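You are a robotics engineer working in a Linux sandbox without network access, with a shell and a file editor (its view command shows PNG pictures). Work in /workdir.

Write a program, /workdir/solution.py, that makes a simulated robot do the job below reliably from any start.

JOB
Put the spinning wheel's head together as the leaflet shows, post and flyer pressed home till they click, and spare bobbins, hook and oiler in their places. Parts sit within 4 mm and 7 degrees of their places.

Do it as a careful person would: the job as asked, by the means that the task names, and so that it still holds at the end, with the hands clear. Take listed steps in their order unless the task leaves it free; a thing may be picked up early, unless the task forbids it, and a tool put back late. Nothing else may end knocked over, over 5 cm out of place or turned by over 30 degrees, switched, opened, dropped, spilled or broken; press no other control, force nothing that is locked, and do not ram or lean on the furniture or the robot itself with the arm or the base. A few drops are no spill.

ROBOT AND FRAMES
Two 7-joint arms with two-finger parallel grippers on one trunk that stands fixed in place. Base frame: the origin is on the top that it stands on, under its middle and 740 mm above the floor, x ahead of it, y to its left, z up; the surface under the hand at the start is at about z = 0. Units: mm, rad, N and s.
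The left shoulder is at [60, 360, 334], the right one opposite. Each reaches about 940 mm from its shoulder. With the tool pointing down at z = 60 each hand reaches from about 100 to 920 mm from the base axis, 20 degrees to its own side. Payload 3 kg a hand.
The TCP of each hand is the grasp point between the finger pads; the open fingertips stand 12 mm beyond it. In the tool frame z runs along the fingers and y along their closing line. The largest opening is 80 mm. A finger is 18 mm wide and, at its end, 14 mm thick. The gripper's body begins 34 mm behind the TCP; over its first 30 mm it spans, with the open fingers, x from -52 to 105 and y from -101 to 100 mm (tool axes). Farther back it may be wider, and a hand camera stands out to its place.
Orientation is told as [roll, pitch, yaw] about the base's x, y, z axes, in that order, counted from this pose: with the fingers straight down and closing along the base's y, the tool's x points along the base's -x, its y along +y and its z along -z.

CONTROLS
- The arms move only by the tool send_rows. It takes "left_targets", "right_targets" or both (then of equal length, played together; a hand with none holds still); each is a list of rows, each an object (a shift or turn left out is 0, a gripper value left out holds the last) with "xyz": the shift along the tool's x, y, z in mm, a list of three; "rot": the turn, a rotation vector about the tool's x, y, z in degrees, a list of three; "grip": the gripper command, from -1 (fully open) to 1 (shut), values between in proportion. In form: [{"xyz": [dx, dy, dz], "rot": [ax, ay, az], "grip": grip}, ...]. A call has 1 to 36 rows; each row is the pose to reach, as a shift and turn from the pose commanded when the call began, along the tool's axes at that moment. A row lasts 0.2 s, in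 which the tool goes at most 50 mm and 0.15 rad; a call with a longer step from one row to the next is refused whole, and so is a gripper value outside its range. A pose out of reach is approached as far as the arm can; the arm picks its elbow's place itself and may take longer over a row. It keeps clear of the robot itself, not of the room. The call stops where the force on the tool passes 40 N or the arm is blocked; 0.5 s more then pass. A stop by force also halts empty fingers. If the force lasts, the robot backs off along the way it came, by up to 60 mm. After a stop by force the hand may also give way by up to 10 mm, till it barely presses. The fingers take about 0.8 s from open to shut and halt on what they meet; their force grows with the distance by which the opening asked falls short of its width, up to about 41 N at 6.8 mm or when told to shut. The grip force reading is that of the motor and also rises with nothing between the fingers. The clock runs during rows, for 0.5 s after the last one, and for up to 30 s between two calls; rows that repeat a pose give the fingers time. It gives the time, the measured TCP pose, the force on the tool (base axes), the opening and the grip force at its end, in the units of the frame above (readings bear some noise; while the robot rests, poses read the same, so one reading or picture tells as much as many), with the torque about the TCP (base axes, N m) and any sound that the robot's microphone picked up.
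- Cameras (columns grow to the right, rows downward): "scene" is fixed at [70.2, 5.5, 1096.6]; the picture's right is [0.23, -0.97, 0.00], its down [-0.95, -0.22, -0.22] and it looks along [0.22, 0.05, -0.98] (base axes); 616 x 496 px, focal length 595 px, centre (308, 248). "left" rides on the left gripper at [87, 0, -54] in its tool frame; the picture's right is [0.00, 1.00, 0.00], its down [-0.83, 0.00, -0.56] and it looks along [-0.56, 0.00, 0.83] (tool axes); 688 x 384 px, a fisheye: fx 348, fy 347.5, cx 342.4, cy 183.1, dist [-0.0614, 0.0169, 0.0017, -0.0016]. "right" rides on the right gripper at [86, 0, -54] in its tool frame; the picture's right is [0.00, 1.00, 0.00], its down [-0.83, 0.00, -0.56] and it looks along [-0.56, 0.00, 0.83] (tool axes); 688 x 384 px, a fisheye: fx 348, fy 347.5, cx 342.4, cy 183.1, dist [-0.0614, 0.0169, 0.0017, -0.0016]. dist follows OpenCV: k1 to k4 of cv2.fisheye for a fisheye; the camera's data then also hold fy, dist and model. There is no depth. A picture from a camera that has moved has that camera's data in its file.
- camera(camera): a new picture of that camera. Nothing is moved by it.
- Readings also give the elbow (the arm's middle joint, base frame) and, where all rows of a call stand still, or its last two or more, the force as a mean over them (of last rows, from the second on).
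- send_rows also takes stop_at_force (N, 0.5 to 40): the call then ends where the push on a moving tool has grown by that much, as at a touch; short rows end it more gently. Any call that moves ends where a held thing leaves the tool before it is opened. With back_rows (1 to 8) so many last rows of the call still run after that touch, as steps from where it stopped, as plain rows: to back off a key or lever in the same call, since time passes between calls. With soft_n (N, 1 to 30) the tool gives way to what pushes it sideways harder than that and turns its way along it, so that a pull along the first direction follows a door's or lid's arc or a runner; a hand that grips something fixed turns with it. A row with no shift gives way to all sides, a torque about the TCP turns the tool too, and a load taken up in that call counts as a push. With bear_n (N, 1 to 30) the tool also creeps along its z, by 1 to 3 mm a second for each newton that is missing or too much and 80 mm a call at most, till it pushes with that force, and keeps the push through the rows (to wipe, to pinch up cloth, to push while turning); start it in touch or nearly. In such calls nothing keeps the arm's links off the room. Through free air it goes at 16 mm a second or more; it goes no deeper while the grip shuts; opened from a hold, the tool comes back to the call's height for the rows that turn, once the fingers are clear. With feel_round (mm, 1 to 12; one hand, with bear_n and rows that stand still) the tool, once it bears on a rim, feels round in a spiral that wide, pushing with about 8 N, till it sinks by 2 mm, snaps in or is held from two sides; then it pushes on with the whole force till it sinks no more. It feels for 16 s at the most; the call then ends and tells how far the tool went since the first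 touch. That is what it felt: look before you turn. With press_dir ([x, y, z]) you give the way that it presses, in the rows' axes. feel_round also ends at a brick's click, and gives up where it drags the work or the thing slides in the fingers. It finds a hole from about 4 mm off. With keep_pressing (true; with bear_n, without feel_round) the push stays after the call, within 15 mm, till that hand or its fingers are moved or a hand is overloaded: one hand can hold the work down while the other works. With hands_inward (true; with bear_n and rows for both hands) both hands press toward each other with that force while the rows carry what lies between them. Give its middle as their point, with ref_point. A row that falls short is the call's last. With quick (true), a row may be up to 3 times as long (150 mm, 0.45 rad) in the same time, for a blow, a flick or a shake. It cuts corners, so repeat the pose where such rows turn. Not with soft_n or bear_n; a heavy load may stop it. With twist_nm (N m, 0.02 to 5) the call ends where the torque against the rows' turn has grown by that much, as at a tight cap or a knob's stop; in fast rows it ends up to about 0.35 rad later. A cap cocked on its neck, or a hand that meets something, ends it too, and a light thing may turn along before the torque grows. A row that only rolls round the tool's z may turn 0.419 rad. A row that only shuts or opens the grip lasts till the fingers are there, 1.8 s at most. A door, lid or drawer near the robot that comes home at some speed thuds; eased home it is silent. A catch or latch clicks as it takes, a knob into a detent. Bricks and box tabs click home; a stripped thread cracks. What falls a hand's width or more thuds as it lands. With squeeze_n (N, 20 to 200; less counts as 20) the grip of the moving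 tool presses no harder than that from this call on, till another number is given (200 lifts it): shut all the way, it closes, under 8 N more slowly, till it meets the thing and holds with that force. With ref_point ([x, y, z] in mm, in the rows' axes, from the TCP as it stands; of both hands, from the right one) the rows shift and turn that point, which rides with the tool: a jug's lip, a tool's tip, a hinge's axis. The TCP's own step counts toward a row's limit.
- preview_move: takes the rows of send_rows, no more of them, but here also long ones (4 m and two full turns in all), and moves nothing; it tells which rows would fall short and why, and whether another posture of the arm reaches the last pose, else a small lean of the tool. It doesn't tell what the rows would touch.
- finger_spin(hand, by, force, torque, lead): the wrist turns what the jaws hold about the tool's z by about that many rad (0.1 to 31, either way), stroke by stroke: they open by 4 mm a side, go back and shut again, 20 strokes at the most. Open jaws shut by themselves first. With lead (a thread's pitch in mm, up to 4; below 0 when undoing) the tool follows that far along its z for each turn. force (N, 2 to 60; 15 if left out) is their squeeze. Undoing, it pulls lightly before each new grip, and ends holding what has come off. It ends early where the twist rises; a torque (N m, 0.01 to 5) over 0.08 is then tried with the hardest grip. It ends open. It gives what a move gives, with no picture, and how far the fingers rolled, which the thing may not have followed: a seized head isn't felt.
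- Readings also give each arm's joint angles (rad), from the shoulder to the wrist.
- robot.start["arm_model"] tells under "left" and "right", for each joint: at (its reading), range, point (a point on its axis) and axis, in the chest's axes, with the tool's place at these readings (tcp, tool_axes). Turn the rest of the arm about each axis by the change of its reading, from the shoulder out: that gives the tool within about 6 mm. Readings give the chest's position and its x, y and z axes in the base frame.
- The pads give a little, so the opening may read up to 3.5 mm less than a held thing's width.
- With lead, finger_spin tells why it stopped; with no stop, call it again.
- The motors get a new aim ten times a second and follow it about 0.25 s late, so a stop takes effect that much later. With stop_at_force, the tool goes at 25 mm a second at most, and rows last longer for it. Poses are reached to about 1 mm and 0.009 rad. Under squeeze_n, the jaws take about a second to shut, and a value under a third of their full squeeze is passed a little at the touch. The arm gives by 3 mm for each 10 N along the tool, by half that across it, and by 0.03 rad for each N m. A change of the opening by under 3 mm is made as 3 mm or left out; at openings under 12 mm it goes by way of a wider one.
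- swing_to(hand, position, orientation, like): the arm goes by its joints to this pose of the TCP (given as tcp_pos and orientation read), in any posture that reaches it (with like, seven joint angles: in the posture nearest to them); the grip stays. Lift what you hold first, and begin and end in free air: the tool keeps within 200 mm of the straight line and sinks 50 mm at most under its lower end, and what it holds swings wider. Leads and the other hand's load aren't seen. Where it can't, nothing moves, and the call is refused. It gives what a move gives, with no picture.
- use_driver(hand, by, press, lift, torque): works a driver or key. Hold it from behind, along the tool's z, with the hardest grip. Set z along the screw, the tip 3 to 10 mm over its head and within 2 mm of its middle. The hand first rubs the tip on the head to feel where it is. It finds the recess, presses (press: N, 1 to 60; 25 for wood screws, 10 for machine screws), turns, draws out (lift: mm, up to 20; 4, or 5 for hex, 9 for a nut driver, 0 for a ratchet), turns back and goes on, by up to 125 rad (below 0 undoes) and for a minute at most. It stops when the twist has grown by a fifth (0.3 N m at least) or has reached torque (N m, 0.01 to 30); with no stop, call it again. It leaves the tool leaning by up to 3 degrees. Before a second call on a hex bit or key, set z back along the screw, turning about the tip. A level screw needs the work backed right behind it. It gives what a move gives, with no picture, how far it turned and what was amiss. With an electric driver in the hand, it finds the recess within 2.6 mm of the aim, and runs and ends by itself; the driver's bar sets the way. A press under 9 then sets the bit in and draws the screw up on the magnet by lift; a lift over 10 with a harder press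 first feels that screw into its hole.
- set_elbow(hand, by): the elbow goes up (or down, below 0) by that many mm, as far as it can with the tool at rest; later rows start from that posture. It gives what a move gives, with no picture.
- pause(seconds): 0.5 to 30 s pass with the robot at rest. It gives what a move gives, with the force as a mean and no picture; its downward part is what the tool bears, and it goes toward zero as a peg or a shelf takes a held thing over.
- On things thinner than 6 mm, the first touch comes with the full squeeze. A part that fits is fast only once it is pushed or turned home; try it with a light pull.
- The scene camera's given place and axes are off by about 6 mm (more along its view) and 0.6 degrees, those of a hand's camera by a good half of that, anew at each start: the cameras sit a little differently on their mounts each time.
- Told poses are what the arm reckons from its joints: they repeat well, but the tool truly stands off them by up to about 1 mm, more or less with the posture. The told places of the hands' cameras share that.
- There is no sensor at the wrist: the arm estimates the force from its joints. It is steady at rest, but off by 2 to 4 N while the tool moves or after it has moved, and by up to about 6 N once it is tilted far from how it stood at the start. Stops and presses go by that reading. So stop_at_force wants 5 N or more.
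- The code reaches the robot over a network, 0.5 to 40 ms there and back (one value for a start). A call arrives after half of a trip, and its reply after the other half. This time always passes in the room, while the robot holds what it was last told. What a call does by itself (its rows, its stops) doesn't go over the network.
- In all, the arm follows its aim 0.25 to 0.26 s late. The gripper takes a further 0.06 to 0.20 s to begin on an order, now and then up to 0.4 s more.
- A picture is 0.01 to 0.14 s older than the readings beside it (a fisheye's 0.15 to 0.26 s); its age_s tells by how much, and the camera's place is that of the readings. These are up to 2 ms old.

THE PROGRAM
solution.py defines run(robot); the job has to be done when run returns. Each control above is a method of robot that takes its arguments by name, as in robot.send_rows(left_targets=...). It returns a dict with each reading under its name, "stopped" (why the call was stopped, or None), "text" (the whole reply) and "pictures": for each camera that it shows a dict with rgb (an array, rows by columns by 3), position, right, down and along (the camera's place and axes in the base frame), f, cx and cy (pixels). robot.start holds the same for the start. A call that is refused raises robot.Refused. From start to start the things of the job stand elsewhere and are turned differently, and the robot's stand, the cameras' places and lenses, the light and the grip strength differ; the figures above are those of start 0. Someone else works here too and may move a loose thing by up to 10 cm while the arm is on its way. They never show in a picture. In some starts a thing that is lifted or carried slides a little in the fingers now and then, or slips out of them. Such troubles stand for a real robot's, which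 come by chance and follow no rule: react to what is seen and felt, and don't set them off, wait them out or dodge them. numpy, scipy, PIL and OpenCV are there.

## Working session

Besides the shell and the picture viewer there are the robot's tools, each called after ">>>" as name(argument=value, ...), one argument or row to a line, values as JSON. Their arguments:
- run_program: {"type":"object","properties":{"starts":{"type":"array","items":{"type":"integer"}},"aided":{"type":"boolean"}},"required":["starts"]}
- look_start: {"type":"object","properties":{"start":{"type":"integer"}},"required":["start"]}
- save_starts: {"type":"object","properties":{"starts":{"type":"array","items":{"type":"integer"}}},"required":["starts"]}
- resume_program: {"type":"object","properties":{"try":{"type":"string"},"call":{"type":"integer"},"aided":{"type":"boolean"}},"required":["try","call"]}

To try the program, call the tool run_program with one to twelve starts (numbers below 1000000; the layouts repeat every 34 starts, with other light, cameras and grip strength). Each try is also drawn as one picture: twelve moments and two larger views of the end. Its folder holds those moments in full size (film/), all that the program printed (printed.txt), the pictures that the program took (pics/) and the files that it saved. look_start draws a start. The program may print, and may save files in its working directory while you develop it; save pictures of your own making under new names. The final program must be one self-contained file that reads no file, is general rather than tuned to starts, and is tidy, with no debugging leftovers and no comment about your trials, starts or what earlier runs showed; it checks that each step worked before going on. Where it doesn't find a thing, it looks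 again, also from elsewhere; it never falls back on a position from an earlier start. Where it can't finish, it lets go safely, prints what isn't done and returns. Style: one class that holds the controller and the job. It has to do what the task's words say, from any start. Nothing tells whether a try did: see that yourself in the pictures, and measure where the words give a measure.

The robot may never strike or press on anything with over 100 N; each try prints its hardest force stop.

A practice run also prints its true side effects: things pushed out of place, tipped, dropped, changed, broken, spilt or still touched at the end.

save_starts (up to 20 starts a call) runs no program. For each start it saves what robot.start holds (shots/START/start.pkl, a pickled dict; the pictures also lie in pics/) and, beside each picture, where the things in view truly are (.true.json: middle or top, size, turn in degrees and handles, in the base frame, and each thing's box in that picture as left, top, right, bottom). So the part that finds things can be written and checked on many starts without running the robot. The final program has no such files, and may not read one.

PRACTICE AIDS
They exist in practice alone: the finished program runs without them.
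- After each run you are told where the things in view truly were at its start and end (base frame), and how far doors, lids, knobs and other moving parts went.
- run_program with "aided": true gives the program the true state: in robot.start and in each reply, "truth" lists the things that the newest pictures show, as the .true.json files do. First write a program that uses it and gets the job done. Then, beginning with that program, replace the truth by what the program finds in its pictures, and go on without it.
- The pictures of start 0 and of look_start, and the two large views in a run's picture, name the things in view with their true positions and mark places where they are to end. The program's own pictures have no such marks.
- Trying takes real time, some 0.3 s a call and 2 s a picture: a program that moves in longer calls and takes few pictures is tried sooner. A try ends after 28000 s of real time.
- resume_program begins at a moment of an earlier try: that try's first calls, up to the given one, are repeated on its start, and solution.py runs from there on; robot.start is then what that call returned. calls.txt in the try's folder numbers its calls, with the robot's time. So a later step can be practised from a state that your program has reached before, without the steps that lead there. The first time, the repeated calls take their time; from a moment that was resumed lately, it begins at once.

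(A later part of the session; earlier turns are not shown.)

```bash
cd /workdir/my; cat src/6_see.py src/6_tfind.py
```

```text
    # ------------------------------------------------------------ seeing

    def snap(self, camera):
        """Take a picture, and keep with it how the hands stood."""
        view = read_picture(self.robot.camera(camera=camera)['pictures'][camera])
        view.camera, view.tint = camera, tints(view.rgb)
        if camera not in self.table_tint:
            self.table_tint[camera] = table_tint(view.rgb)
        if camera in HANDS:
            self.arms[camera].tool = view.told @ inverse(CAMERA_MOUNT)
        view.tools = {hand: arm.tool for hand, arm in self.arms.items()}
        view.holds = {hand: (arm.width, arm.load, arm.grip) for hand, arm in self.arms.items()}
        view.links = {hand: link_poses(arm, arm.joints) for hand, arm in self.arms.items()}
        return view

    def bodies(self, view, without=()):
        """The solids that may hide something in a view, in lists with their poses."""
        placed = [(np.eye(4), ROOM[2:])] + [(T, MODELS[name].solids) for name, T in self.at.items() if name not in without]
        for hand, (width, load, grip) in view.holds.items():
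            if 'fingers' not in without:
                placed.append((view.tools[hand], HAND_BODY + finger_solids(width + 1)))
            if load and load not in without:
                placed.append((view.tools[hand] @ grip, MODELS[load].solids))
            if hand != view.camera:
                placed += [(shift(*c), [rod(-r, r, r, 'robot')]) for c, r in zip(arm_balls(view.links[hand])[0], ARM_BALLS[:, 4])]
        return placed

    def viewpoints(self, arms, points, distance, without=(), unlike=(), facing=None, partner=RESTING, beside=None):
        """Stations from which a hand's camera sees the points, from another side than the views `unlike`."""
        middle = points.mean(0)
        sides = [Z] + [spot(turn(Z, a + e) @ turn(Y, e), Z) for e in (20, 38, 56) for a in range(0, 360, 30)]
        eyes = np.array([frame(middle + d * side, -side, X + 0.01 * Y) @ turn(Z, roll) @ turn(X, -3)
                         for d in (distance, 1.3 * distance) for side in sides for roll in range(0, 360, 45)])
        tools = eyes @ inverse(CAMERA_MOUNT)
        lean = angle(tools[:, :3, 2], -Z)
        eyes, tools, lean = eyes[lean < 62], tools[lean < 62], lean[lean < 62]
        sight = spot(eyes) - middle
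        costs = (lean / 60) ** 2 + 3 * (np.linalg.norm(sight, axis=1) / distance - 1)
        costs += 1.5 * (angle(sight, Z if facing is None else facing) / 60) ** 2
        for view in unlike:
            costs += 3 * np.maximum(1 - angle(sight, spot(view.told) - middle) / 45, 0)
            costs += 1.5 * np.maximum(1 - angle(tools[:, :3, 0], view.tools['left' if view.camera == 'scene' else view.camera][:3, 0]) / 100, 0)
        seen = carry(inverse(eyes), points)
        across, down = (np.degrees(np.arctan2(seen[..., i], seen[..., 2])) for i in (0, 1))
        costs += 8 * np.mean((np.abs(across) > 48) | (down < -26) | (down > 15), 1)
        covers = self.obstacles(without) if beside is None else pack([(beside.tool, HAND_BODY + finger_solids(beside.width))])
        places, index = np.unique(spot(eyes).round(), axis=0, return_inverse=True)
        costs += 8 * np.array([hidden(covers, eye, points, 6).mean() for eye in places])[index.ravel()]
        return merge(*(self.stations(arm, tools[:, None], costs, self.tool_balls(arm.width, arm.load, arm.grip),
                                     self.obstacles(), 25, partner) for arm in arms), key=lambda station: station.cost)

    def eye(self, view):
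        return view.told @ self.mount[view.camera]

    def traced(self, view, eye, model, T, blockers, spacing=1.5):
        """The visible outline of a model at a pose: points in the camera's axes, pixels, normals, runs, weights."""
        to_camera = inverse(eye) @ T
        origin = spot(inverse(to_camera))
        middle = np.mean([s.pose[:3, 3] for s in model.solids], 0)
        line = outline(model, origin, spacing * np.linalg.norm(origin - middle) / view.focal[0])
        seen = carry(to_camera, line.points)
        pixels, normals = drawn(view, seen, line.outward @ to_camera[:3, :3].T, line.along @ to_camera[:3, :3].T)
        keep = in_picture(view, pixels) & (seen[:, 2] > 10)
        keep[keep] = ~hidden(pack([(np.eye(4), model.solids)]), origin, line.points[keep], 2.5)
        keep[keep] = ~hidden(blockers, eye[:3, 3], carry(T, line.points[keep]), 2.5)
        return SimpleNamespace(points=line.points[keep], seen=seen[keep], pixels=pixels[keep], normals=normals[keep],
                               outward=line.outward[keep], along=line.along[keep], run=line.run[keep], weight=line.weight[keep])

    def fit(self, items, views, reaches=(5, 3, 2, 1.5), calibrate=False):
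        """Move the items until their outlines lie on the edges in the views."""
        cameras = sorted({view.camera for view in views}) if calibrate else []
        sigma = [item.sigma for item in items] + [MOUNT_SIGMA] * len(cameras) + [TOOL_SIGMA * (len(views) > 1)] * len(views)
        sigma = np.maximum(np.concatenate(sigma), 1e-6)
        state = np.zeros(len(sigma))
        state[6 * len(items):6 * (len(items) + len(cameras))] = np.ravel([untwist(self.mount[c]) for c in cameras])
        starts = [item.pose for item in items]
        for reach in reaches:
            rows, misses, weights, owners = [], [], [], []
            self.dbg = []
            for v, view in enumerate(views):
                wobble = 6 * (len(items) + len(cameras) + v)
                for i, item in enumerate(items):
                    rides = item.hand == view.camera
                    eye = self.eye(view) @ (np.eye(4) if rides else twist(state[wobble:wobble + 6]))
                    holder = view.tools[item.hand] if item.hand else np.eye(4)
                    line = self.traced(view, eye, item.model, holder @ item.pose, pack(self.bodies(view, item.names)))
                    if len(line.run) < 8:
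                        continue
                    miss, clear = nearest_edges(view, line.pixels, line.normals, line.run, reach)
                    slope = np.stack([np.sum((project(view, line.seen + 0.1 * a) - line.pixels) * line.normals, 1)
                                      for a in (X, Y, Z)], 1) / 0.1
                    J = np.zeros((len(miss), len(state)))
                    to_axes = inverse(holder @ item.axes) @ eye
                    push = slope @ to_axes[:3, :3].T
                    J[:, 6 * i:6 * i + 6] = np.c_[push, np.cross(carry(to_axes, line.seen), push)]
                    by_camera = -np.c_[slope, np.cross(line.seen, slope)]
                    if not rides:
                        J[:, wobble:wobble + 6] = by_camera
                    if calibrate:
                        k = 6 * (len(items) + cameras.index(view.camera))
                        J[:, k:k + 6] = by_camera
                    rows.append(J)
                    misses.append(miss)
                    weights.append(np.c_[line.weight, clear])
                    owners.append(np.full(len(miss), i))
                    self.dbg.append((v, i, line, miss, clear, slope))
            if not rows:
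                for item in items:
                    item.support, item.count, item.spread = 0.0, 0, item.sigma
                return
            J, miss, weight, owner = (np.concatenate(a) for a in (rows, misses, weights, owners))
            change = np.zeros(len(state))
            for scale in (0.8 * reach, 0.5 * reach, 0.35 * reach, 0.3 * reach):
                w = 0.25 * weight.prod(1) / (1 + ((miss - J @ change) / scale) ** 2) ** 2
                normal = (J.T * w) @ J + np.diag(sigma ** -2)
                change = np.linalg.solve(normal, (J.T * w) @ miss - state / sigma ** 2)
            state += change
            for i, item in enumerate(items):
                item.pose = item.axes @ twist(state[6 * i:6 * i + 6]) @ inverse(item.axes) @ starts[i]
            for c, camera in enumerate(cameras):
                self.mount[camera] = twist(state[6 * (len(items) + c):][:6])
        spread = np.sqrt(np.diag(np.linalg.inv(normal)))
        on_edge = weight.prod(1) * (np.abs(miss - J @ change) < 1.0)
        for i, item in enumerate(items):
            item.count = weight[owner == i, 0].sum()
            item.support = on_edge[owner == i].sum() / max(item.count, 1)
            item.spread = spread[6 * i:6 * i + 6]
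        self.dbg_state = state
        self.dbg_spread = spread
    # ------------------------------------------------------------ finding

    def group(self, name):
        return [name] + [part for part, (carrier, _) in self.on.items() if carrier == name]

    def model_of(self, name):
        """The model of a thing with all that it carries."""
        return combined([(np.eye(4), MODELS[name])] + [(self.on[part][1], MODELS[part]) for part in self.group(name)[1:]])

    def move(self, name, pose):
        """Note a new pose of a thing, and with it those of the parts that it carries."""
        self.at[name] = pose
        self.at.update({part: pose @ self.on[part][1] for part in self.group(name)[1:]})

    def forget(self, name):
        for thing in self.group(name):
            self.at.pop(thing, None)

    def points_of(self, name):
        return carry(self.at[name], fill(MODELS[name].solids, 30)[:, :3])

    def overhead(self, views, masks, grid, stuff, z):
        """For each view a map of how much the spots at a height look like a stuff, and one of how well it shows them."""
        maps = []
        for view, mask in zip(views, masks):
            points = (spot(inverse(self.eye(view)), (0, 0, z)) + grid @ self.eye(view)[:2, :3]).astype(np.float32)
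            pixels = project(view, points)
            tint = sample(np.dstack([view.tint - self.table_tint[view.camera], mask.astype(np.float32)]), pixels)
            weight = in_picture(view, pixels) * (1 - tint[..., 2]) * view.focal[0] ** 2 / np.sum(points ** 2, -1)
            maps.append((likeness(tint[..., :2], stuff), np.minimum(weight, 2)))
        return np.float32(maps).swapaxes(0, 1)

    def guesses(self, name, model, views, area):
        """The resting poses of a model in an area that best match the colours in the views, with their scores."""
        inner = fill(model.solids, 9)[:, :3]
        size = np.ptp(inner, axis=0).max() + 18
        cell = float(np.clip(size / 30, 3, 8))
        grid = chart(area, cell)
        masks = [silhouettes(view, self.eye(view), self.bodies(view, self.group(name))) for view in views]
        found = []
        for tilt, roll in RESTS[name]:
            rest = resting(model, tilt, roll)
            layers = template(model, rest, cell)
            maps = [self.overhead(views, masks, grid, stuff, z) for stuff, z, _, _ in layers]
            maps = [np.sum(like * weight, 0) / (weight.sum(0) + 0.08) for like, weight in maps]
            is_round = tilt % 180 == 0 and all(s.round for s in model.solids)
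            for yaw in (0,) if is_round else range(0, 360, 6 if size > 200 else 12):
                score = 0
                for (_, _, points, weights), like in zip(layers, maps):
                    cells = np.rint(points @ turn(Z, yaw)[:2, :2].T / cell).astype(int)
                    span = np.abs(cells).max()
                    kernel = np.zeros((2 * span + 1,) * 2, np.float32)
                    np.add.at(kernel, tuple((cells + span).T), weights)
                    score = score + cv2.filter2D(like, -1, kernel, borderType=cv2.BORDER_CONSTANT)
                peaks = np.argwhere((score == cv2.dilate(score, np.ones((9, 9)))) & (score > 0.1))
                found += [(score[i, k], (tilt, roll), shift(*grid[i, k]) @ turn(Z, yaw) @ rest) for i, k in peaks]
        known, kept = self.obstacles(self.group(name)), []
        for score, rest, T in sorted(found, key=lambda guess: -guess[0])[:600]:
            points = carry(T, inner)
            rivals = [np.linalg.norm(points - carry(S, inner), axis=1).max() for _, other, S in kept if other == rest]
            if len(rivals) < 4 and min(rivals, default=size) > 0.45 * size and distances(known, points).min() > -3:
                kept.append((score, rest, T))
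        return [(score, T) for score, _, T in kept if score > 0.5 * kept[0][0]]

    def find(self, name, views, area=None):
        """Find a thing at rest in some views, together with what it carries; tell how well it matched."""
        model, best = self.model_of(name), None
        for score, T in self.guesses(name, model, views, area or self.top):
            item = sought(self.group(name), model, T, (8, 8, 0, 0, 0, 8), shift(*spot(T)))
            shown = self.showing(spot(T), views)
            blur = 6 * shown[-1].focal[0] / np.linalg.norm(spot(shown[-1].told) - spot(T)) * (1 if name in PARTS else 2)
            self.fit([item], shown, np.geomspace(max(blur, 3), 1.8, 4))
            item.rating = np.sqrt(score) * item.support * item.count / (item.count + 25)
            self.dbg_found.append((score, item))
            if best is None or item.rating > best.rating:
                best = item
        if best is None or best.rating < 0.15:
            return 0.0
        self.move(name, best.pose)
        return best.rating

    def showing(self, point, views):
        """The three views that show a point largest."""
        def size(view):
            seen = spot(inverse(self.eye(view)), point)
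            return in_picture(view, project(view, seen), 10) * view.focal[0] / np.linalg.norm(seen)
        return sorted(views, key=size)[-3:]

    def calibrate(self, views):
        """Match the large things and the cameras' places on their mounts together."""
        names = ['base', *SEATS, 'red bobbin', 'green bobbin']
        items = [sought([name], MODELS[name], self.at[name], (15, 15, 0, 0, 0, 3), shift(*spot(self.at[name]))) for name in names]
        self.fit(items, views, (12, 8, 5, 3, 2, 1.5), calibrate=True)
        for name, item in zip(names[:3], items):
            self.move(name, item.pose)

    def map_table(self, views):
        """Find how far the table reaches, and fence off the leaflets and whatever else is not of this job."""
        cell, self.keep_out = 10, []
        grid = chart(TABLE, cell)
        masks = [silhouettes(view, self.eye(view), self.bodies(view)) for view in views]
        like, weight = self.overhead(views, masks, grid, 'table', 0)
        bare = np.max(like * (weight > 0.05), 0) > 0.5
        sides = grid[0, ndimage.binary_opening(bare, np.ones((5, 3))).any(0), 1]
        self.top = TABLE[0], (sides.min(), sides.max() + cell)
        other = ~bare & (weight.max(0) > 0.1) & (grid[..., 1] > sides.min()) & (grid[..., 1] < sides.max() - 30)
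        paper = np.max(self.overhead(views, masks, grid, 'paper', 0)[0] * (weight > 0.05), 0) > 0.5
        sheets, count = ndimage.label(ndimage.binary_opening(ndimage.binary_closing(other & paper, np.ones((3, 3))), np.ones((3, 3))))
        for label in range(1, count + 1):
            sheet = sheets == label
            columns = np.flatnonzero(sheet.any(0))
            x, y = grid[np.argmax(sheet[:, columns], 0), columns].T
            if len(columns) > 15 and np.median(x) > 350:
                slope, offset = theilslopes(x, y)[:2]
                ends = np.array([(offset + slope * v - cell, v, 0) for v in y[np.abs(x - offset - slope * y) < 2 * cell][[0, -1]]])
                self.keep_out += easel(frame(ends.mean(0), Z, (1, -slope, 0)), np.linalg.norm(ends[1] - ends[0]) + 3 * cell)
        things = pack([(np.eye(4), ROOM[2:] + self.keep_out)] + [(T, MODELS[name].solids) for name, T in self.at.items()])
        other &= distances(things, np.c_[grid.reshape(-1, 2), np.full(other.size, 10)]).min(1).reshape(other.shape) > 15
        blobs, _ = ndimage.label(ndimage.uniform_filter((other & (grid[..., 0] > 100)).astype(float), 8) > 0.72)
        for label in np.flatnonzero(np.bincount(blobs.ravel()) > 30)[1:]:
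            middle, (length, width), yaw = cv2.minAreaRect(grid[blobs == label])
            self.keep_out.append(slab(length + 70, width + 70, 105, 'other', at=shift(*middle) @ turn(Z, yaw)))
        self.dbg_map = bare, other, paper

    def sweep(self, second=False):
        """Views from high above all along the table; a second sweep takes them from other places."""
        views = []
        for hand, y, roll in SWEEP:
            arm = self.arms[hand]
            options = [(ahead, up, more) for ahead in (0, 40, 80) for up in (0, 50) for more in (0, 20, -20)]
            tools = np.array([frame((330 + ahead + 50 * second, y + 120 * second, 470 + up), -Z, Y) @ turn(Z, roll + more)
                              for ahead, up, more in options]) @ inverse(CAMERA_MOUNT)
            costs = np.abs(options) @ (1 / 40, 1 / 50, 1 / 10)
            with suppress(Setback):
                if not arm.load:
                    self.reach(self.stations(arm, tools[:, None], costs, self.tool_balls(arm.width), self.obstacles(), 20))
                    views.append(self.snap(hand))
        return views + [self.snap('scene')]

    def look(self, points, distance, unlike=(), arms=None, without=(), facing=None):
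        """A view of some points from a free hand."""
        arms = arms or [arm for arm in self.arms.values() if not arm.load]
        return self.snap(self.reach(self.viewpoints(arms, points, distance, without, unlike, facing)).arm.hand)

    def survey(self):
        """Find all things, and learn how the cameras sit."""
        self.on = {part: (board, T) for board, seats in SEATS.items() for part, T in seats.items()}
        self.keep_out = [box((0, 800), (-2000, 2000), (0, 170), 'other'), box((470, 800), (-2000, 2000), (0, 280), 'other')]
        views, unknown = [], self.keep_out
        for second in (False, True):
            self.keep_out = unknown
            views += self.sweep(second)
            self.keep_out = []
            if all([name in self.at or self.find(name, views) for name in ('base', *SEATS)]):
                break
        else:
            raise Setback('the base or a board is not to be seen')
        self.calibrate(views)
        self.map_table(views)
        loose = [name for name in PARTS if name not in self.on]
        for name in loose:
            self.find(name, views)
        for hand, board in (('right', 'bobbin board'), ('left', 'spindle board')):
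            close = []
            for name in ('base', board, 'base'):
                with suppress(Setback):
                    close.append(self.look(self.points_of(name), 250, close, [self.arms[hand]], self.group(name)))
            views += close
        self.calibrate(views)
        self.map_table(views)
        for name in loose:
            self.locate(name, views)

    def locate(self, name, views=()):
        """Find a thing and make sure of it from close by, going on to further views until it is found."""
        last = spot(self.at[name]) if name in self.at else self.lost_at
        self.on.pop(name, None)
        self.forget(name)
        views = list(views)
        for attempt in range(4):
            if attempt == 0 and not views:
                with suppress(Setback):
                    views.append(self.look(last * (1, 1, 0) + 110 * np.array([X, Y, -X, -Y]), 400))
            elif attempt > 1:
                views += self.sweep(attempt > 2)
            if views and self.find(name, views):
                points, close = self.points_of(name), []
                for _ in range(2):
                    with suppress(Setback):
                        close.append(self.look(points, 200 if name in PARTS else 300, close, without=self.group(name)))
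                    if not close or self.find(name, close, around(points, 30)) > SURE:
                        return
                views += close
                self.forget(name)
        raise Setback(f'the {name} is not to be found')
```

```bash
cd /workdir/my; cat src/7_handle.py
```

```text
    # ------------------------------------------------------------ planning

    def place_of(self, name):
        return self.at['base'] @ PLACES[name]

    def tilt_costs(self, tools):
        tilt = angle(tools[:, :3, 2], -Z)
        return np.where(tilt < 100, (tilt / 70) ** 2, np.inf)

    def pick_paths(self, name, hold, poses):
        """For each pose of a part the tool's paths to it and their costs; the fourth pose of a path grips it."""
        turns = PARTS[name].turns
        turns = np.vstack([turns, FLIP @ turns]) if name in REVERSIBLE else turns
        tools = (poses[:, None] @ turns @ turn(Z, hold.skew) @ hold.pose).reshape(-1, 4, 4)
        return np.stack([tools @ shift(z=-back) for back in (55, 35, 15, 0)] + [shift(z=45) @ tools], 1), self.tilt_costs(tools)

    def pick_stations(self, arm, name, hold):
        return self.stations(arm, *self.pick_paths(name, hold, self.at[name][None]), self.tool_balls(opening(hold)), self.obstacles(), 0.3)

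    def place_stations(self, arm, name, hold):
        """Stations from which a part can be put in its place; at the fifth pose of their paths it is let go."""
        places = self.place_of(name) @ PARTS[name].turns
        tools = [places @ short_of(name, mm) @ hold.pose for mm in np.linspace(PARTS[name].entry + 15, hold.early, 5)]
        paths = np.stack(tools + [tools[-1] @ shift(z=-away) for away in (20, 50)], 1)
        return self.stations(arm, paths, self.tilt_costs(paths[:, 0]), self.tool_balls(hold.width + 8), self.obstacles([name]), 0.3)

    def push_stations(self, arm, face, way, without, partner=RESTING):
        """Stations from which shut fingertips push the middle of a face `way` mm along its z."""
        tips = np.vstack([ANY_ROLL @ turn(Y, side * tilt) @ shift(9 * side, 0, -12) for tilt in (10, 30, 50, 70, 85) for side in (1, -1)])
        paths = np.stack([shift(z=45) @ face @ shift(z=-20) @ tips] + [face @ shift(z=z) @ tips for z in np.linspace(-20, way, 4)], 1)
        return self.stations(arm, paths, 0.3 * self.tilt_costs(paths[:, 0]), self.tool_balls(0), self.obstacles(without), 3, partner)

    def whorl_stations(self, arm, partner=RESTING):
        """Stations from which a hand pushes the spindle home and keeps it there."""
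        out = max(-spot(inverse(self.place_of('spindle')) @ self.at['spindle'])[2], 0)
        return self.push_stations(arm, self.place_of('spindle') @ shift(z=-WHORL - out), out, ['spindle'], partner)

    def backings(self, station):
        """Stations from which the other hand backs the spindle while a part is threaded on from this one."""
        return self.whorl_stations(self.other(station.arm), follow(station.arm, station.joints, station.path)[[0, 4, 6]])

    def placings(self, name, grasps):
        """For grasps (cost, arm, hold), the ways to put a part in its place, the best first."""
        found = [(cost + station.cost, hold, station) for cost, arm, hold in grasps if hold.early is not None
                 for station in islice(self.place_stations(arm, name, hold), 4 if name in THREADED else 2)]
        unbacked = []
        for _, hold, station in sorted(found, key=lambda way: way[0])[:40]:
            if name not in THREADED or next(self.backings(station), None):
                yield hold, station
            elif name != 'flyer':
                unbacked.append((hold, station))
        yield from unbacked

    def grasps(self, name):
        """The hands and holds that can take a part, each with its cost."""
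        picks = [(next(self.pick_stations(arm, name, hold), None), hold) for arm in self.arms.values() for hold in PARTS[name].holds]
        return [(pick.cost + hold.cost, pick.arm, hold) for pick, hold in picks if pick]

    def fitting_grasps(self, name):
        """The hands and holds with which a part can be put in its place, wherever it lies now."""
        for hold in PARTS[name].holds:
            for arm in self.arms.values():
                for _, station in islice(self.placings(name, [(0, arm, hold)]), 1):
                    yield hold.cost + station.cost, arm, hold

    def free_poses(self, name):
        """Some poses in which a part can rest with room about it: on the bare table, the base or a board."""
        others = pack([(np.eye(4), ROOM[1:] + self.keep_out)] + [(T, MODELS[n].solids) for n, T in self.at.items() if n != name])
        grid = chart(((120, 640), (max(self.top[1][0] + 100, -600), min(self.top[1][1] - 100, 650))), 20).reshape(-1, 2)
        grid = np.c_[grid, np.zeros(len(grid))]
        grid = grid[distances(others, grid + 15 * Z).min(1) > 45]
        spots = list(grid[self.random.permutation(len(grid))[:60]])
        spots += [spot(self.at[carrier], point) for carrier, points in CLEARINGS.items() if carrier in self.at for point in 3 * points]
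        poses, balls = [], fill(MODELS[name].solids)
        for tilt, roll in RESTS[name]:
            if tilt in STEADY.get(name, (tilt,)):
                rest = resting(MODELS[name], tilt, roll)
                poses += [shift(*point) @ turn(Z, self.random.uniform(0, 360)) @ rest for point in spots]
        poses = np.array(poses)
        return poses[clearance(others, carry(shift(z=14) @ poses, balls[:, :3]), balls[:, 3]) > 12]

    def detour(self, name, grasps, wanted):
        """A grasp and a resting pose by way of which a part can be taken anew with one of the wanted grasps."""
        poses, solids, before = self.free_poses(name), self.obstacles([name]), self.at.get(name)
        grasps = [(cost, arm, hold._replace(skew=0), hold) for cost, arm, hold in sorted(grasps, key=lambda grasp: grasp[0])[:12]]

        def costs(cost, arm, hold, *_):
            paths, tilts = self.pick_paths(name, hold, poses)
            return cost + self.screen(arm, paths[:, [0, 3]], tilts, self.tool_balls(opening(hold)), solids, 2).reshape(len(poses), -1).min(1)

        def best(options, table, i):
            for k in np.argsort(table[:, i])[:3]:
                if np.isfinite(table[k, i]) and next(self.pick_stations(options[k][1], name, options[k][2]), None):
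                    return options[k]

        put, get = (np.array([costs(*grasp) for grasp in options]).reshape(-1, len(poses)) for options in (grasps, wanted))
        total = put.min(0) + (get.min(0) if wanted else 0) - 0.3 * np.log1p(np.isfinite(get).sum(0))
        try:
            for i in np.argsort(total)[:min(np.isfinite(total).sum(), 30)]:
                self.at[name] = poses[i]
                grasp = best(grasps, put, i)
                if grasp and (not wanted or best(wanted, get, i)):
                    return grasp[1], grasp[3], poses[i]
        finally:
            self.forget(name)
            if before is not None:
                self.at[name] = before
        raise Setback(f'there is nowhere to set the {name} down')

    def better_base(self, name):
        """A pose near by to which the base can slide, and in which a part can be put in its place."""
        now, balls = self.at['base'], fill(MODELS['base'].solids, 9)
        others = pack([(np.eye(4), ROOM[1:] + self.keep_out)]
                      + [(T, MODELS[n].solids) for n, T in self.at.items() if n not in self.group('base')])
        snug = min(clearance(others, carry(now[None], balls[:, :3]), balls[:, 3])[0] - 1, 6)
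        poses = [shift(*way) @ self.first_base @ turn(Z, yaw) for far in (20, 40) for yaw in (0, 11, -11, 22, -22)
                 for way in far * ANY_ROLL[::3, :3, 0]]
        try:
            for T in sorted(poses, key=lambda T: -distances(TRUNK, spot(T @ PLACES[name])[None]).min()):
                slide = np.array([between(now, T, share) for share in (0.25, 0.5, 0.75, 1)])
                if clearance(others, carry(slide, balls[:, :3]), balls[:, 3]).min() > snug:
                    self.move('base', T)
                    if any(self.fitting_grasps(name)):
                        return T
        finally:
            self.move('base', now)
        raise Setback(f'no hand can bring the {name} to its place')
```

```bash
cd /workdir/my; cat src/8_do.py
```

```text
    # ------------------------------------------------------------ taking and setting down

    def refit(self, name, views, reaches=(10, 6, 3.5, 2, 1.5), held=None):
        """Match a thing that stands on the table anew, with all that it carries, and with what an arm holds."""
        items = [sought(self.group(name), self.model_of(name), self.at[name], (4, 4, 0.3, 0.1, 0.1, 2), shift(*spot(self.at[name])))]
        if held:
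            items.append(sought([held.load], MODELS[held.load], held.grip, (2, 0.3, 2, 0.4, 2.5, 0.4), np.eye(4), held.hand))
        self.fit(items, views, reaches)
        if items[0].count > 60 and items[0].support < SEEN:
            return False
        self.move(name, items[0].pose)
        if held and items[1].support > SEEN:
            held.grip = items[1].pose
        return True

    def recheck(self, name, view):
        """Match a part anew from close by; tell whether it is there."""
        if name in self.on and not self.refit(self.on[name][0], [view]):
            return False
        item = sought([name], MODELS[name], self.at[name], (3, 3, 0.5, 0.7, 0.7, 3), shift(*spot(self.at[name])))
        self.fit([item], [view], (4, 2.5, 1.5) if name in self.on else (9, 6, 3.5, 2, 1.5))
        if item.support > SEEN:
            self.at[name] = item.pose
        return item.support > SEEN

    def take(self, arm, name, hold):
        path, before = self.reach(self.pick_stations(arm, name, hold), width=opening(hold)).path, self.at[name]
        if not self.recheck(name, self.snap(arm.hand)):
            self.locate(self.on[name][0] if name in self.on else name)
            raise Setback(f'the {name} had moved')
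        path = self.at[name] @ inverse(before) @ path
        arm.aim, arm.way_out = arm.tool, [path[0]]
        self.send(arm, path[1:3])
        arm.aim = arm.tool
        self.send(arm, [path[3]], stop_at_force=10)
        if np.linalg.norm(spot(arm.tool) - spot(path[3])) > 3:
            raise Setback(f'the fingers met something beside the {name}')
        self.jaws(arm, 0, squeeze_n=PARTS[name].squeeze)
        if not -4 < arm.width - hold.width < 2:
            self.jaws(arm, opening(hold))
            raise Setback(f'the fingers did not close on the {name}')
        miss = spot(inverse(arm.tool) @ path[3])
        arm.load, arm.hold, arm.grip = name, hold._replace(skew=0), shift(miss[0], 0, miss[2]) @ inverse(hold.pose)
        self.on.pop(name, None)
        self.forget(name)
        arm.way_out = [path[4]]
        self.withdraw(arm)

    def withdraw(self, arm):
        way, arm.way_out = arm.way_out, []
        if way and self.send(arm, way):
            raise Setback(f'the {arm.hand} hand was stopped as it drew back')

    def let_go(self, arm, clear):
        name, arm.load = arm.load, None
        self.jaws(arm, min(arm.hold.width + clear, 80))
        self.at[name] = arm.tool @ arm.grip
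        arm.way_out = [arm.aim @ shift(z=-50)]

    def set_down(self, arm, pose):
        """Put what a hand holds down to rest in a pose."""
        name, self.at[arm.load] = arm.load, pose
        stations = list(islice(self.pick_stations(arm, name, arm.hold), 4))
        self.forget(name)
        path = self.reach(station._replace(path=station.path[[4, 3]], joints=follow(arm, station.joints, station.path)[4])
                          for station in stations).path
        arm.way_out = [path[0]]
        self.send(arm, [shift(z=8) @ path[1]])
        self.send(arm, [shift(z=-1.5) @ path[1]], step=2, stop_at_force=6)
        self.let_go(arm, 14)
        self.withdraw(arm)
        self.at[name] = path[1] @ inverse(arm.hold.pose)

    def drag(self, name, handle, holds, pose):
        """Grip a thing by a handle and draw it to another pose without lifting it."""
        change, ways = pose @ inverse(self.at[name]), []
        for hold in holds:
            tools = self.at[handle] @ PARTS[handle].turns @ hold.pose
            paths = np.stack([tools @ shift(z=-55), tools @ shift(z=-20), tools], 1)
            for arm in self.arms.values():
                balls, others = self.tool_balls(opening(hold)), self.obstacles(self.group(name))
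                for station in islice(self.stations(arm, paths, self.tilt_costs(tools), balls, self.obstacles(), 0.3), 3):
                    onward = change @ station.path[::-1]
                    way = follow(arm, station.joints, np.vstack([station.path, onward]))
                    if way is not None and np.minimum(way - arm.low, arm.high - way).min() > 0.04:
                        if self.arm_gaps(arm, link_poses(arm, way), others, RESTING).min() > 5:
                            ways.append(station._replace(index=hold))
        station = self.reach(sorted(ways, key=lambda station: station.cost), width=opening(holds[0]))
        arm, before = station.arm, self.at['base']
        self.refit('base', [self.snap(arm.hand)])
        path = self.at['base'] @ inverse(before) @ station.path
        arm.aim, arm.way_out = arm.tool, [path[0]]
        if self.send(arm, path[1:], stop_at_force=12):
            raise Setback(f'the fingers met something beside the {handle}')
        self.jaws(arm, 0, squeeze_n=200)
        gripped = arm.width > station.index.width - 4
        if gripped:
            self.send(arm, [pose @ inverse(self.at[name]) @ path[2]], step=6, stop_at_force=20)
            self.move(name, arm.tool @ inverse(path[2]) @ self.at[name])
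        self.jaws(arm, opening(station.index))
        arm.way_out = [arm.aim @ shift(z=-55)]
        self.withdraw(arm)
        if not gripped:
            raise Setback(f'the fingers did not close on the {handle}')

    def fetch(self, name):
        """Get a part into a hand in such a way that it can be put in its place."""
        for _ in range(3):
            if name not in self.at:
                self.locate(name)
            grasps = self.grasps(name)
            if not grasps:
                raise Setback(f'no hand can take the {name}')
            for hold, station in islice(self.placings(name, grasps), 1):
                self.take(station.arm, name, hold)
                return station.arm
            wanted = list(self.fitting_grasps(name))
            if wanted:
                arm, hold, pose = self.detour(name, grasps, wanted)
                self.take(arm, name, hold)
                self.set_down(arm, pose)
            else:
                self.drag('base', 'post', POST_HANDLES, self.better_base(name))
        raise Setback(f'there is no way to bring the {name} to its place')

    # ------------------------------------------------------------ putting in place

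    def back_spindle(self, stations, beside):
        """Push the spindle home with shut fingertips and leave them there."""
        station = self.reach(stations, beside, 0)
        arm = station.arm
        arm.way_out = [station.path[1], station.path[0]]
        self.send(arm, [station.path[1]])
        self.send(arm, [station.path[-1]], step=6)
        self.on['spindle'] = 'base', PLACES['spindle']
        self.move('base', self.at['base'])

    def observe(self, arm, point):
        """A view of a point from the other hand and from the side, or no view."""
        other = self.other(arm)
        side = unit(arm.tool[:3, 1] * np.sign(arm.tool[:3, 1] @ (other.shoulder - point)) + 0.8 * Z)
        with suppress(Setback):
            if not other.way_out:
                points = point + 20 * np.array([X, Y, Z, -X, -Y, -Z])
                self.reach(self.viewpoints([other], points, 230, facing=side, partner=arm.joints, beside=arm), beside=True)
                return [self.snap(other.hand)]
        return []

    def enter(self, arm, roll, offsets):
        """Feel a held part's tip into its hole or onto its pin; give the offset at which it went, or None."""
        name, entry = arm.load, PARTS[arm.load].entry
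        for offset in offsets:
            goal = self.place_of(name) @ roll @ shift(*offset)
            before, within = (goal @ short_of(name, mm) @ inverse(arm.grip) for mm in (entry + 4, entry - 8))
            self.send(arm, [before])
            self.send(arm, [within], step=2, stop_at_force=7)
            went = np.linalg.norm(spot(arm.tool) - spot(within)) < 3
            if went and name in ('spindle', *THREADED):
                mouth = self.place_of(name)
                self.refit('base', [self.snap(arm.hand)], (12, 7, 3.5, 2))
                went = abs(spot(inverse(mouth) @ self.place_of(name))[2]) < 3
            if went:
                return goal
            self.send(arm, [before])
        return None

    def press_home(self, arm, way, most):
        """Push on in short steps until the part clicks, then take the push off again."""
        start = arm.aim
        for depth in np.arange(1.5, 20, 1.5):
            if self.clicked or -arm.force @ way > most or self.send(arm, [shift(*depth * way) @ start]):
                break
        if not self.clicked:
            raise Setback(f'the {arm.load} did not click')

    def put(self, arm):
        """Bring the part in a hand to its place and let it go there."""
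        name, hold, other = arm.load, arm.hold, self.other(arm)
        station = self.reach(station for _, station in self.placings(name, [(0, arm, hold)]))
        roll = PARTS[name].turns[station.index]
        if name in THREADED:
            try:
                self.back_spindle(self.backings(station), True)
            except Setback:
                if name == 'flyer':
                    raise
        self.clicked, goal = False, None
        for attempt, offsets in enumerate(PROBES):
            views = self.observe(arm, spot(self.place_of(name))) if attempt == 1 else []
            if not self.refit('base', views + [self.snap(arm.hand)], held=arm):
                self.withdraw(other)
                self.locate('base')
                raise Setback('the base had moved')
            arm.aim, arm.way_out = arm.tool, [station.path[0]]
            goal = self.enter(arm, roll, offsets)
            if goal is not None:
                break
            self.withdraw(arm)
        else:
            raise Setback(f'the {name} did not find its way in')
        way = -short_of(name, 1)[2, 3] * goal[:3, 2]
        end = goal @ short_of(name, hold.early) @ inverse(arm.grip)
        beyond = 0 if hold.early or name in ('spindle', *THREADED) else 3
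        self.send(arm, [shift(*beyond * way) @ end], step=4, stop_at_force=9)
        if name in ('post', 'flyer'):
            self.press_home(arm, way, 34 if name == 'post' else 28)
        elif (spot(end) - spot(arm.tool)) @ way > 4:
            raise Setback(f'the {name} stuck on its way in')
        if beyond or name == 'flyer':
            self.send(arm, [shift(*-way * max(-arm.force @ way, 0) * 0.3) @ arm.aim if beyond else end])
        self.withdraw(other)
        self.let_go(arm, 8)
        self.withdraw(arm)
        on_axle = name in ('spindle', *THREADED)
        for part in THREADED[:THREADED.index(name)] if name in THREADED else ():
            if spot(inverse(PLACES[part]) @ self.on[part][1])[2] > hold.early:
                self.on[part] = 'base', PLACES[part] @ short_of(part, hold.early)
        self.on[name] = 'base', PLACES[name] @ short_of(name, hold.early * on_axle)
        self.move('base', self.at['base'])

    def in_place(self, name, views):
        """Whether some views show a part in its place."""
        self.refit('base', views)
        item = sought([name], MODELS[name], self.at[name], (0.5, 0.5, 3, 1, 1, 0.1), self.at[name])
        self.fit([item], views, (5, 3, 2, 1.5))
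        return item.support > SEEN and abs(spot(inverse(self.at[name]) @ item.pose)[2]) < 4

    def confirm(self, name, arm):
        """Make sure that a part is where it was put, looking again from elsewhere if need be."""
        views = [self.snap(arm.hand)]
        for _ in range(2):
            if self.in_place(name, views[-1:]):
                return
            with suppress(Setback):
                views.append(self.look(self.points_of(name), 200, views, without=[name]))
        if not self.in_place(name, views[-1:]):
            self.locate(name)
            raise Setback(f'the {name} did not stay in its place')

    def assemble(self, name):
        arm = next((arm for arm in self.arms.values() if arm.load == name), None) or self.fetch(name)
        self.put(arm)
        self.confirm(name, arm)

    def seat_spindle(self):
        """If the spindle stands out, push it home by its whorl, or else draw it home by its tip."""
        if spot(inverse(PLACES['spindle']) @ self.on['spindle'][1])[2] < -1:
            stations = list(islice(merge(*(self.whorl_stations(arm) for arm in self.arms.values()), key=lambda s: s.cost), 4))
            if stations:
                self.back_spindle(stations, False)
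                self.draw_back()
            else:
                self.drag('spindle', 'spindle', SHAFT_HANDLES, self.place_of('spindle'))
                self.on['spindle'] = 'base', PLACES['spindle']

    # ------------------------------------------------------------ the whole job

    def draw_back(self):
        for arm in self.arms.values():
            with suppress(Setback):
                self.withdraw(arm)

    def lay_aside(self):
        """Set down whatever the hands hold."""
        for arm in self.arms.values():
            if arm.load:
                self.set_down(arm, self.detour(arm.load, [(0, arm, arm.hold)], [])[2])

    def see_to(self, name):
        """Put one part in its place; after a setback try again, in time with a fresh grip."""
        for attempt in range(6):
            try:
                if attempt in (2, 4):
                    self.lay_aside()
                if self.on.get(name, ('',))[0] != 'base':
                    self.assemble(name)
                if 'spindle' in self.group('base'):
                    self.seat_spindle()
                return
            except (Setback, self.robot.Refused) as trouble:
                print(f'Setback with the {name}: {trouble}.')
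                self.draw_back()
        raise Setback(f'the {name} could not be put in its place')

    def work(self):
        try:
            self.survey()
            self.first_base = self.at['base']
            for name in PARTS:
                self.see_to(name)
        except (Setback, self.robot.Refused) as trouble:
            print(f'Stopped: {trouble}.')
        for step in [self.draw_back, self.lay_aside] + [partial(self.park, arm) for arm in self.arms.values()]:
            with suppress(Setback, self.robot.Refused):
                step()
        missing = [name for name in PARTS if name not in self.group('base')]
        print('Not done: ' + ', '.join(missing) + '.' if missing else 'The head is put together.')


def run(robot):
    Job(robot).work()
```

```bash
cd /workdir/my; cat log.py devjob.py dry.py fake.py f1.py ed.py; cat ../solution.py
```

```text
"""dev subclass with step logging"""
from devjob import *
import functools, traceback
TRUE={'base':'spinning head base','post':'bearing post','spindle':'whorl spindle','washer':'leather washer','empty bobbin':'empty bobbin','flyer':'wooden flyer','knob':'tension knob','inner pin':'steel bobbin pin','outer pin':'steel bobbin pin','red bobbin':'red wool bobbin','green bobbin':'green wool bobbin','oiler':'yellow oiler','hook':'blue threading hook','spindle board':'spindle parts board','bobbin board':'bobbin board'}
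MID={'base':15,'post':52.5,'spindle':61,'flyer':-20,'knob':2,'hook':54,'oiler':40,'spindle board':25,'bobbin board':18}
def f1(v): return '('+' '.join('%.1f'%x for x in np.ravel(v))+')'
def d6(T): return f1(untwist(T)*(1,1,1,57.3,57.3,57.3))
class Log(Dev):
    def __init__(s,robot):
        s.dbg_found=[]; s.depth=0; s.truth={}; s.calls=0
        super().__init__(robot)
    def say(s,*a):
        print('%5.0f #%d v%d'%(s.reply.get('clock',0),sum(v[0] for v in s.robot.t.values()),len(s.views)-1),' '*s.depth,*a,flush=True)
    def snap(s,camera):
        n=len(s.robot.truths); v=super().snap(camera); v.truth=s.robot.truths[-1] if len(s.robot.truths)>n else []; v.on=dict(s.on); v.keep_out=list(s.keep_out); return v
    def err(s,name,T=None):
        """belief minus truth from the last views"""
        T=s.at.get(name) if T is None else T
        if T is None: return ''
        p=spot(T,(0,0,MID.get(name,0)))
        for v in s.views[::-1][:3]:
            c=[t for t in v.truth if t['name']==TRUE[name]]
            if c:
                t=min(c,key=lambda t:np.linalg.norm(p-t['centre']))
                return 'err%s tilt %d'%(f1(p-t['centre']),t['tilt'])+(' dyaw %.1f'%((np.degrees(np.arctan2(T[1,0],T[0,0]))-t['yaw']+180)%360-180) if name not in PARTS else '')
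        return ''
    def note(s,reply):
        if reply.get('stopped') or reply.get('heard'):
            s.reply=reply; s.say('   !',str(reply.get('stopped'))[:150],reply.get('heard') or '','F',f1(reply['left_wrist_force']),f1(reply['right_wrist_force']))
        super().note(reply)
    def fit(s,items,views,*a,**k):
        old=[i.pose for i in items]; super().fit(items,views,*a,**k)
        if not s.quiet:
            for i,o in zip(items,old): s.say('fit',i.names[0],d6(inverse(i.axes)@i.pose@inverse(o)@i.axes),'sup %.2f n %d'%(i.support,i.count),s.err(i.names[0],s.arms[i.hand].tool@i.pose if i.hand else i.pose))
    quiet=False
    def find(s,name,views,area=None):
        s.quiet=True; s.dbg_found=[]
        try: r=super().find(name,views,area)
        finally: s.quiet=False
        s.say('find',name,len(views),'%.2f'%r,f1(spot(s.at[name])) if name in s.at else '',s.err(name),' '.join('%.2f'%x for x in sorted([i.rating for _,i in s.dbg_found])[::-1][1:4])); return r
    def take(s,arm,name,hold):
        s.tag=name; s.say('TAKE',name,arm.hand,'hold',[h.pose is hold.pose for h in PARTS[name].holds].index(True),hold.skew,f1(hold.pose[:3,3]),f1(hold.pose[:3,2]),hold.width,hold.early)
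        super().take(arm,name,hold); s.say('took w %.1f'%arm.width,d6(arm.grip@hold.pose))
    def enter(s,arm,roll,offsets):
        r=super().enter(arm,roll,offsets); s.say('enter',len(offsets),r is not None,'F',f1(arm.force)); return r
    def let_go(s,arm,clear):
        name=arm.load; s.say('let go',name,'F',f1(arm.force),'w %.1f'%arm.width,'rel',f1(spot(inverse(s.place_of(name))@arm.tool@arm.grip))); super().let_go(arm,clear)
    def in_place(s,name,views):
        r=super().in_place(name,views); s.say('in_place',name,r); return r
    def work(s):
        try: super().work()
        except Exception: traceback.print_exc(file=sys.stdout)
        finally: s.save()
def traced(name):
    def f(s,*a,**k):
        s.say(name.upper(),*[getattr(x,'hand',x) if not isinstance(x,np.ndarray) else f1(spot(x) if x.shape==(4,4) else x) for x in a if isinstance(x,(str,SimpleNamespace,np.ndarray))]); s.depth+=1
        try: return getattr(super(Log,s),name)(*a,**k)
        finally: s.depth-=1
    setattr(Log,name,f)
for n in ('locate','put','set_down','drag','back_spindle','observe','press_home','see_to','better_base','detour'): traced(n)
"""dev subclass: truth-based world, logging"""
import sys; sys.path.insert(0,'/workdir/my')
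from sol import *
import sol, pickle, time, json
np.set_printoptions(precision=2,suppress=True,linewidth=200)
ON_SB={'spindle':shift(1,-67.5,47)@ALONG_X@shift(z=-61.3),'hook':shift(-75,2.5,6),'inner pin':shift(0,77.5,65),'outer pin':shift(75,77.5,65)}
ON_BB={'washer':shift(-85,-66.7,25)@ALONG_X,'empty bobbin':shift(12.5,-65.5,45.7)@ALONG_X,'red bobbin':shift(70,2.6,62.5),'green bobbin':shift(70,77.6,62.5),'flyer':shift(-16.8,27.3,38)@ALONG_X}
def world_of(things,leaf=None):
    th={t['name']:t for t in things}; W={}
    def P(t,z=0): return shift(t['centre'][0],t['centre'][1],z)@turn(Z,t['yaw'])
    if 'spinning head base' in th: W['base']=P(th['spinning head base'])
    if 'spinning head leaflet' in th and leaf is not None: leaf+=easel(P(th['spinning head leaflet'])@shift(y=-96.5)@turn(Z,90),420)
    if 'spindle parts board' in th: W['spindle board']=P(th['spindle parts board'])
    elif 'blue threading hook' in th: W['spindle board']=P(th['blue threading hook'])@shift(75,-2)
    if 'bobbin board' in th: W['bobbin board']=P(th['bobbin board'])
    elif 'red wool bobbin' in th: W['bobbin board']=P(th['red wool bobbin'])@shift(-70,-9)
    for b,on in (('spindle board',ON_SB),('bobbin board',ON_BB)):
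        if b in W: W.update({n:W[b]@T for n,T in on.items()})
    if 'bearing post' in th:
        t=th['bearing post']; W['post']=P(t,18)@turn(Z,180)@ALONG_X@shift(z=-50.5) if t['tilt'] else P(t,24)
    if 'tension knob' in th:
        t=th['tension knob']; W['knob']=P(t,11)@ALONG_X@shift(z=-2) if t['tilt'] else P(t,18)
    if 'yellow oiler' in th: W['oiler']=P(th['yellow oiler'])
    return W
def layout(n,leaf=None):
    th=[]
    for c in ['scene','left','right']: th+=json.load(open(f'/workdir/shots/{n}/pics/000_{c}.true.json'))['things']
    return world_of(th,leaf)
class Timed:
    def __init__(s,r): s.truths=[]; s.r=r; s.t={}; s.start=r.start; s.Refused=r.Refused
    def __getattr__(s,n):
        def f(**k):
            t=time.time()
            try:
                r=getattr(s.r,n)(**k)
                if n=='camera' and 'truth' in r: s.truths.append(r['truth'])
                return r
            finally: a=s.t.setdefault(n,[0,0]); a[0]+=1; a[1]+=time.time()-t
        return f
class Dev(Job):
    def __init__(s,robot):
        s.views=[]; s.t0=time.time(); s.tag=''
        super().__init__(Timed(robot))
    def snap(s,camera):
        v=super().snap(camera); v.tag=s.tag; v.at=dict(s.at); v.clock=s.reply['clock']; v.mount=dict(s.mount); s.views.append(v); return v
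    def swing(s,arm,joints,halvings=2):
        if halvings==1 and not getattr(s,'told',None) is s.goal:
            s.told=s.goal; o=s.other(arm); way=np.linspace(arm.joints,s.goal,7)
            print('REFUSED',arm.hand,arm.joints.tolist(),np.round(s.goal,3).tolist(),o.joints.tolist(),ball_gaps(*s.hull(link_poses(arm,way)),*s.hull(link_poses(o,o.joints))).round(),s.arm_gaps(arm,link_poses(arm,way),s.obstacles()).round())
        if halvings==2: s.goal=joints
        if halvings==0: print('  refused half')
        super().swing(arm,joints,halvings)
    def save(s):
        print('real',round(time.time()-s.t0),'cpu',round(time.process_time()),{k:(v[0],round(v[1])) for k,v in s.robot.t.items()})
        pickle.dump([{k:x for k,x in vars(v).items() if k not in('image','tint')} for v in s.views],open('views.pkl','wb'))
"""dry run of the planning and the steps on the kinematic fake: dry.py n,n [v]"""
from log import *
from fake import Fake
import f1 as F
class Dry(Log):
    def __init__(s,n):
        f=Fake(n); s.n=n; super().__init__(f); f.job=s
    def say(s,*a):
        if V: print('%4.0f'%time.process_time(),len(s.robot.r.log),*a,flush=True)
    def snap(s,camera):
        s.robot.r.log.append(('snap',)); return SimpleNamespace(camera=camera,told=s.arms[camera].tool@CAMERA_MOUNT,tools={h:a.tool for h,a in s.arms.items()})
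    def fit(s,items,views,*a,**k):
        for i in items: i.support,i.count=.8,200
    def survey(s):
        w=F.world(s.n); s.at,s.keep_out,s.top=w.at,w.keep_out,w.top; s.on={p:(b,T) for b,seats in SEATS.items() for p,T in seats.items()}
    def locate(s,name,views=()): s.at[name]=shift(300,560,18)
    def skip_to(s,name):
        s.survey(); s.first_base=s.at['base']
        for a in s.arms.values(): s.robot.r.put(a.hand,RESTING)
        s.note(s.robot.r.r)
        for n in list(PARTS)[:list(PARTS).index(name)]: s.on[n]='base',PLACES[n]
        s.move('base',s.at['base'])
    def take(s,arm,name,hold): s.w=hold.width-.5; super().take(arm,name,hold)
    def jaws(s,arm,width,**k): super().jaws(arm,s.w if 'squeeze_n' in k else width)
    def drag(s,name,handle,holds,pose): s.w=holds[0].width-.5; super().drag(name,handle,holds,pose)
    def press_home(s,*a): pass
    def save(s): pass
if __name__=='__main__':
    V=len(sys.argv)>2
    for n in map(int,sys.argv[1].split(',')):
        t=time.process_time(); print('==',n); j=Dry(n); j.work(); L=[l[0] for l in j.robot.r.log]
        print('   ',n,{k:L.count(k) for k in set(L)},'cpu %.0f'%(time.process_time()-t),flush=True)
"""kinematic fake robot for offline planning tests"""
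from devjob import *
import pickle
class Fake:
    class Refused(Exception): pass
    def __init__(s,n):
        s.start=pickle.load(open(f'/workdir/shots/{n}/start.pkl','rb')); s.r=dict(s.start); s.job=None; s.log=[]
    def put(s,hand,q):
        arm=s.job.arms[hand]; T=link_poses(arm,q)[0,6]
        s.r=dict(s.r); s.r[hand+'_tcp_pos']=spot(T); s.r[hand+'_orientation']=Rotation.from_matrix(T[:3,:3]@POINTING_DOWN).as_euler('xyz'); s.r[hand+'_joint angles']=np.array(q); s.r['stopped']=None
    def swing_to(s,hand,position,orientation,like):
        s.put(hand,like); s.log.append(('swing',hand)); return s.r
    def send_rows(s,**k):
        s.log.append(('rows',))
        for hand in HANDS:
            rows=k.get(hand+'_targets')
            if rows:
                arm=s.job.arms[hand]; T0=link_poses(arm,arm.joints)[0,6]
                way=follow(arm,arm.joints,[T0@twist(np.r_[r.get('xyz',[0,0,0]),np.radians(r.get('rot',[0,0,0]))]) for r in rows])
                s.put(hand,way[-1])
                if 'grip' in rows[-1]: s.r[hand+'_gripper_width']=40*(1-rows[-1]['grip'])
        return s.r
from devjob import *
from fake import Fake
def world(n):
    f=Fake(n); j=Job(f); f.job=j; leaf=[]; j.at=layout(n,leaf); j.keep_out=leaf
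    if not leaf: j.keep_out=easel(shift(525,j.at['base'][1,3]+60),420)
    if n==8: j.at['knob']=shift(124,499,18)
    b=j.at['bobbin board']; j.keep_out.append(slab(200,500,105,'other',at=shift(330,b[1,3]-190-250)))
    for a in j.arms.values(): f.put(a.hand,RESTING)
    j.note(f.r); return j
if __name__=='__main__':
  for n in map(int,sys.argv[1].split(',')):
    j=world(n); b=j.at['base']; t=time.time(); print('%2d (%d,%d,%d)'%(n,b[0,3],b[1,3],np.degrees(np.arctan2(b[1,0],b[0,0]))),end=' ')
    for name,part in PARTS.items():
        if name in j.at:
            out=''
            for arm in j.arms.values():
                pk=[next(j.pick_stations(arm,name,h),None) is not None for h in part.holds]
                pl=[h.early is not None and next(j.place_stations(arm,name,h,inverse(h.pose)),None) is not None for h in part.holds]
                both_=sum(a and b for a,b in zip(pk,pl))
                out+=arm.hand[0].upper() if both_ else ('x' if any(pk) and any(pl) else 'p' if any(pk) else 'q' if any(pl) else '-')
            print(name[:2]+name.split()[-1][0]*(' ' in name)+':'+out+('!' if out==out.lower() else ''),end=' ')
        j.at[name]=j.place_of(name)
    print('%.0fs'%(time.time()-t),flush=True)
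import re
def sub(f,a,b):
    f='/workdir/my/src/'+f; s=open(f).read(); assert s.count(a)==1,(f,a,s.count(a)); open(f,'w').write(s.replace(a,b))
def method(f,name,new):
    """replace a method (up to the next def/section at the same indent)"""
    f='/workdir/my/src/'+f; s=open(f).read(); m=re.search(r'^( *)def %s\('%name,s,re.M); assert m,name
    ind=m.group(1); n=re.compile(r'^(?:%s(?:def |# ---)|[^ \n])'%ind,re.M).search(s,s.index('\n',m.end())+1)
    end=n.start() if n else len(s); old=s[m.start():end]; tail=old[len(old.rstrip('\n')):]
    open(f,'w').write(s[:m.start()]+(new.strip('\n')+tail if new.strip() else '')+s[end:])
import sys; sys.path.insert(0,'/workdir/my')
from log import *
def run(robot):
    Log(robot).work()
```

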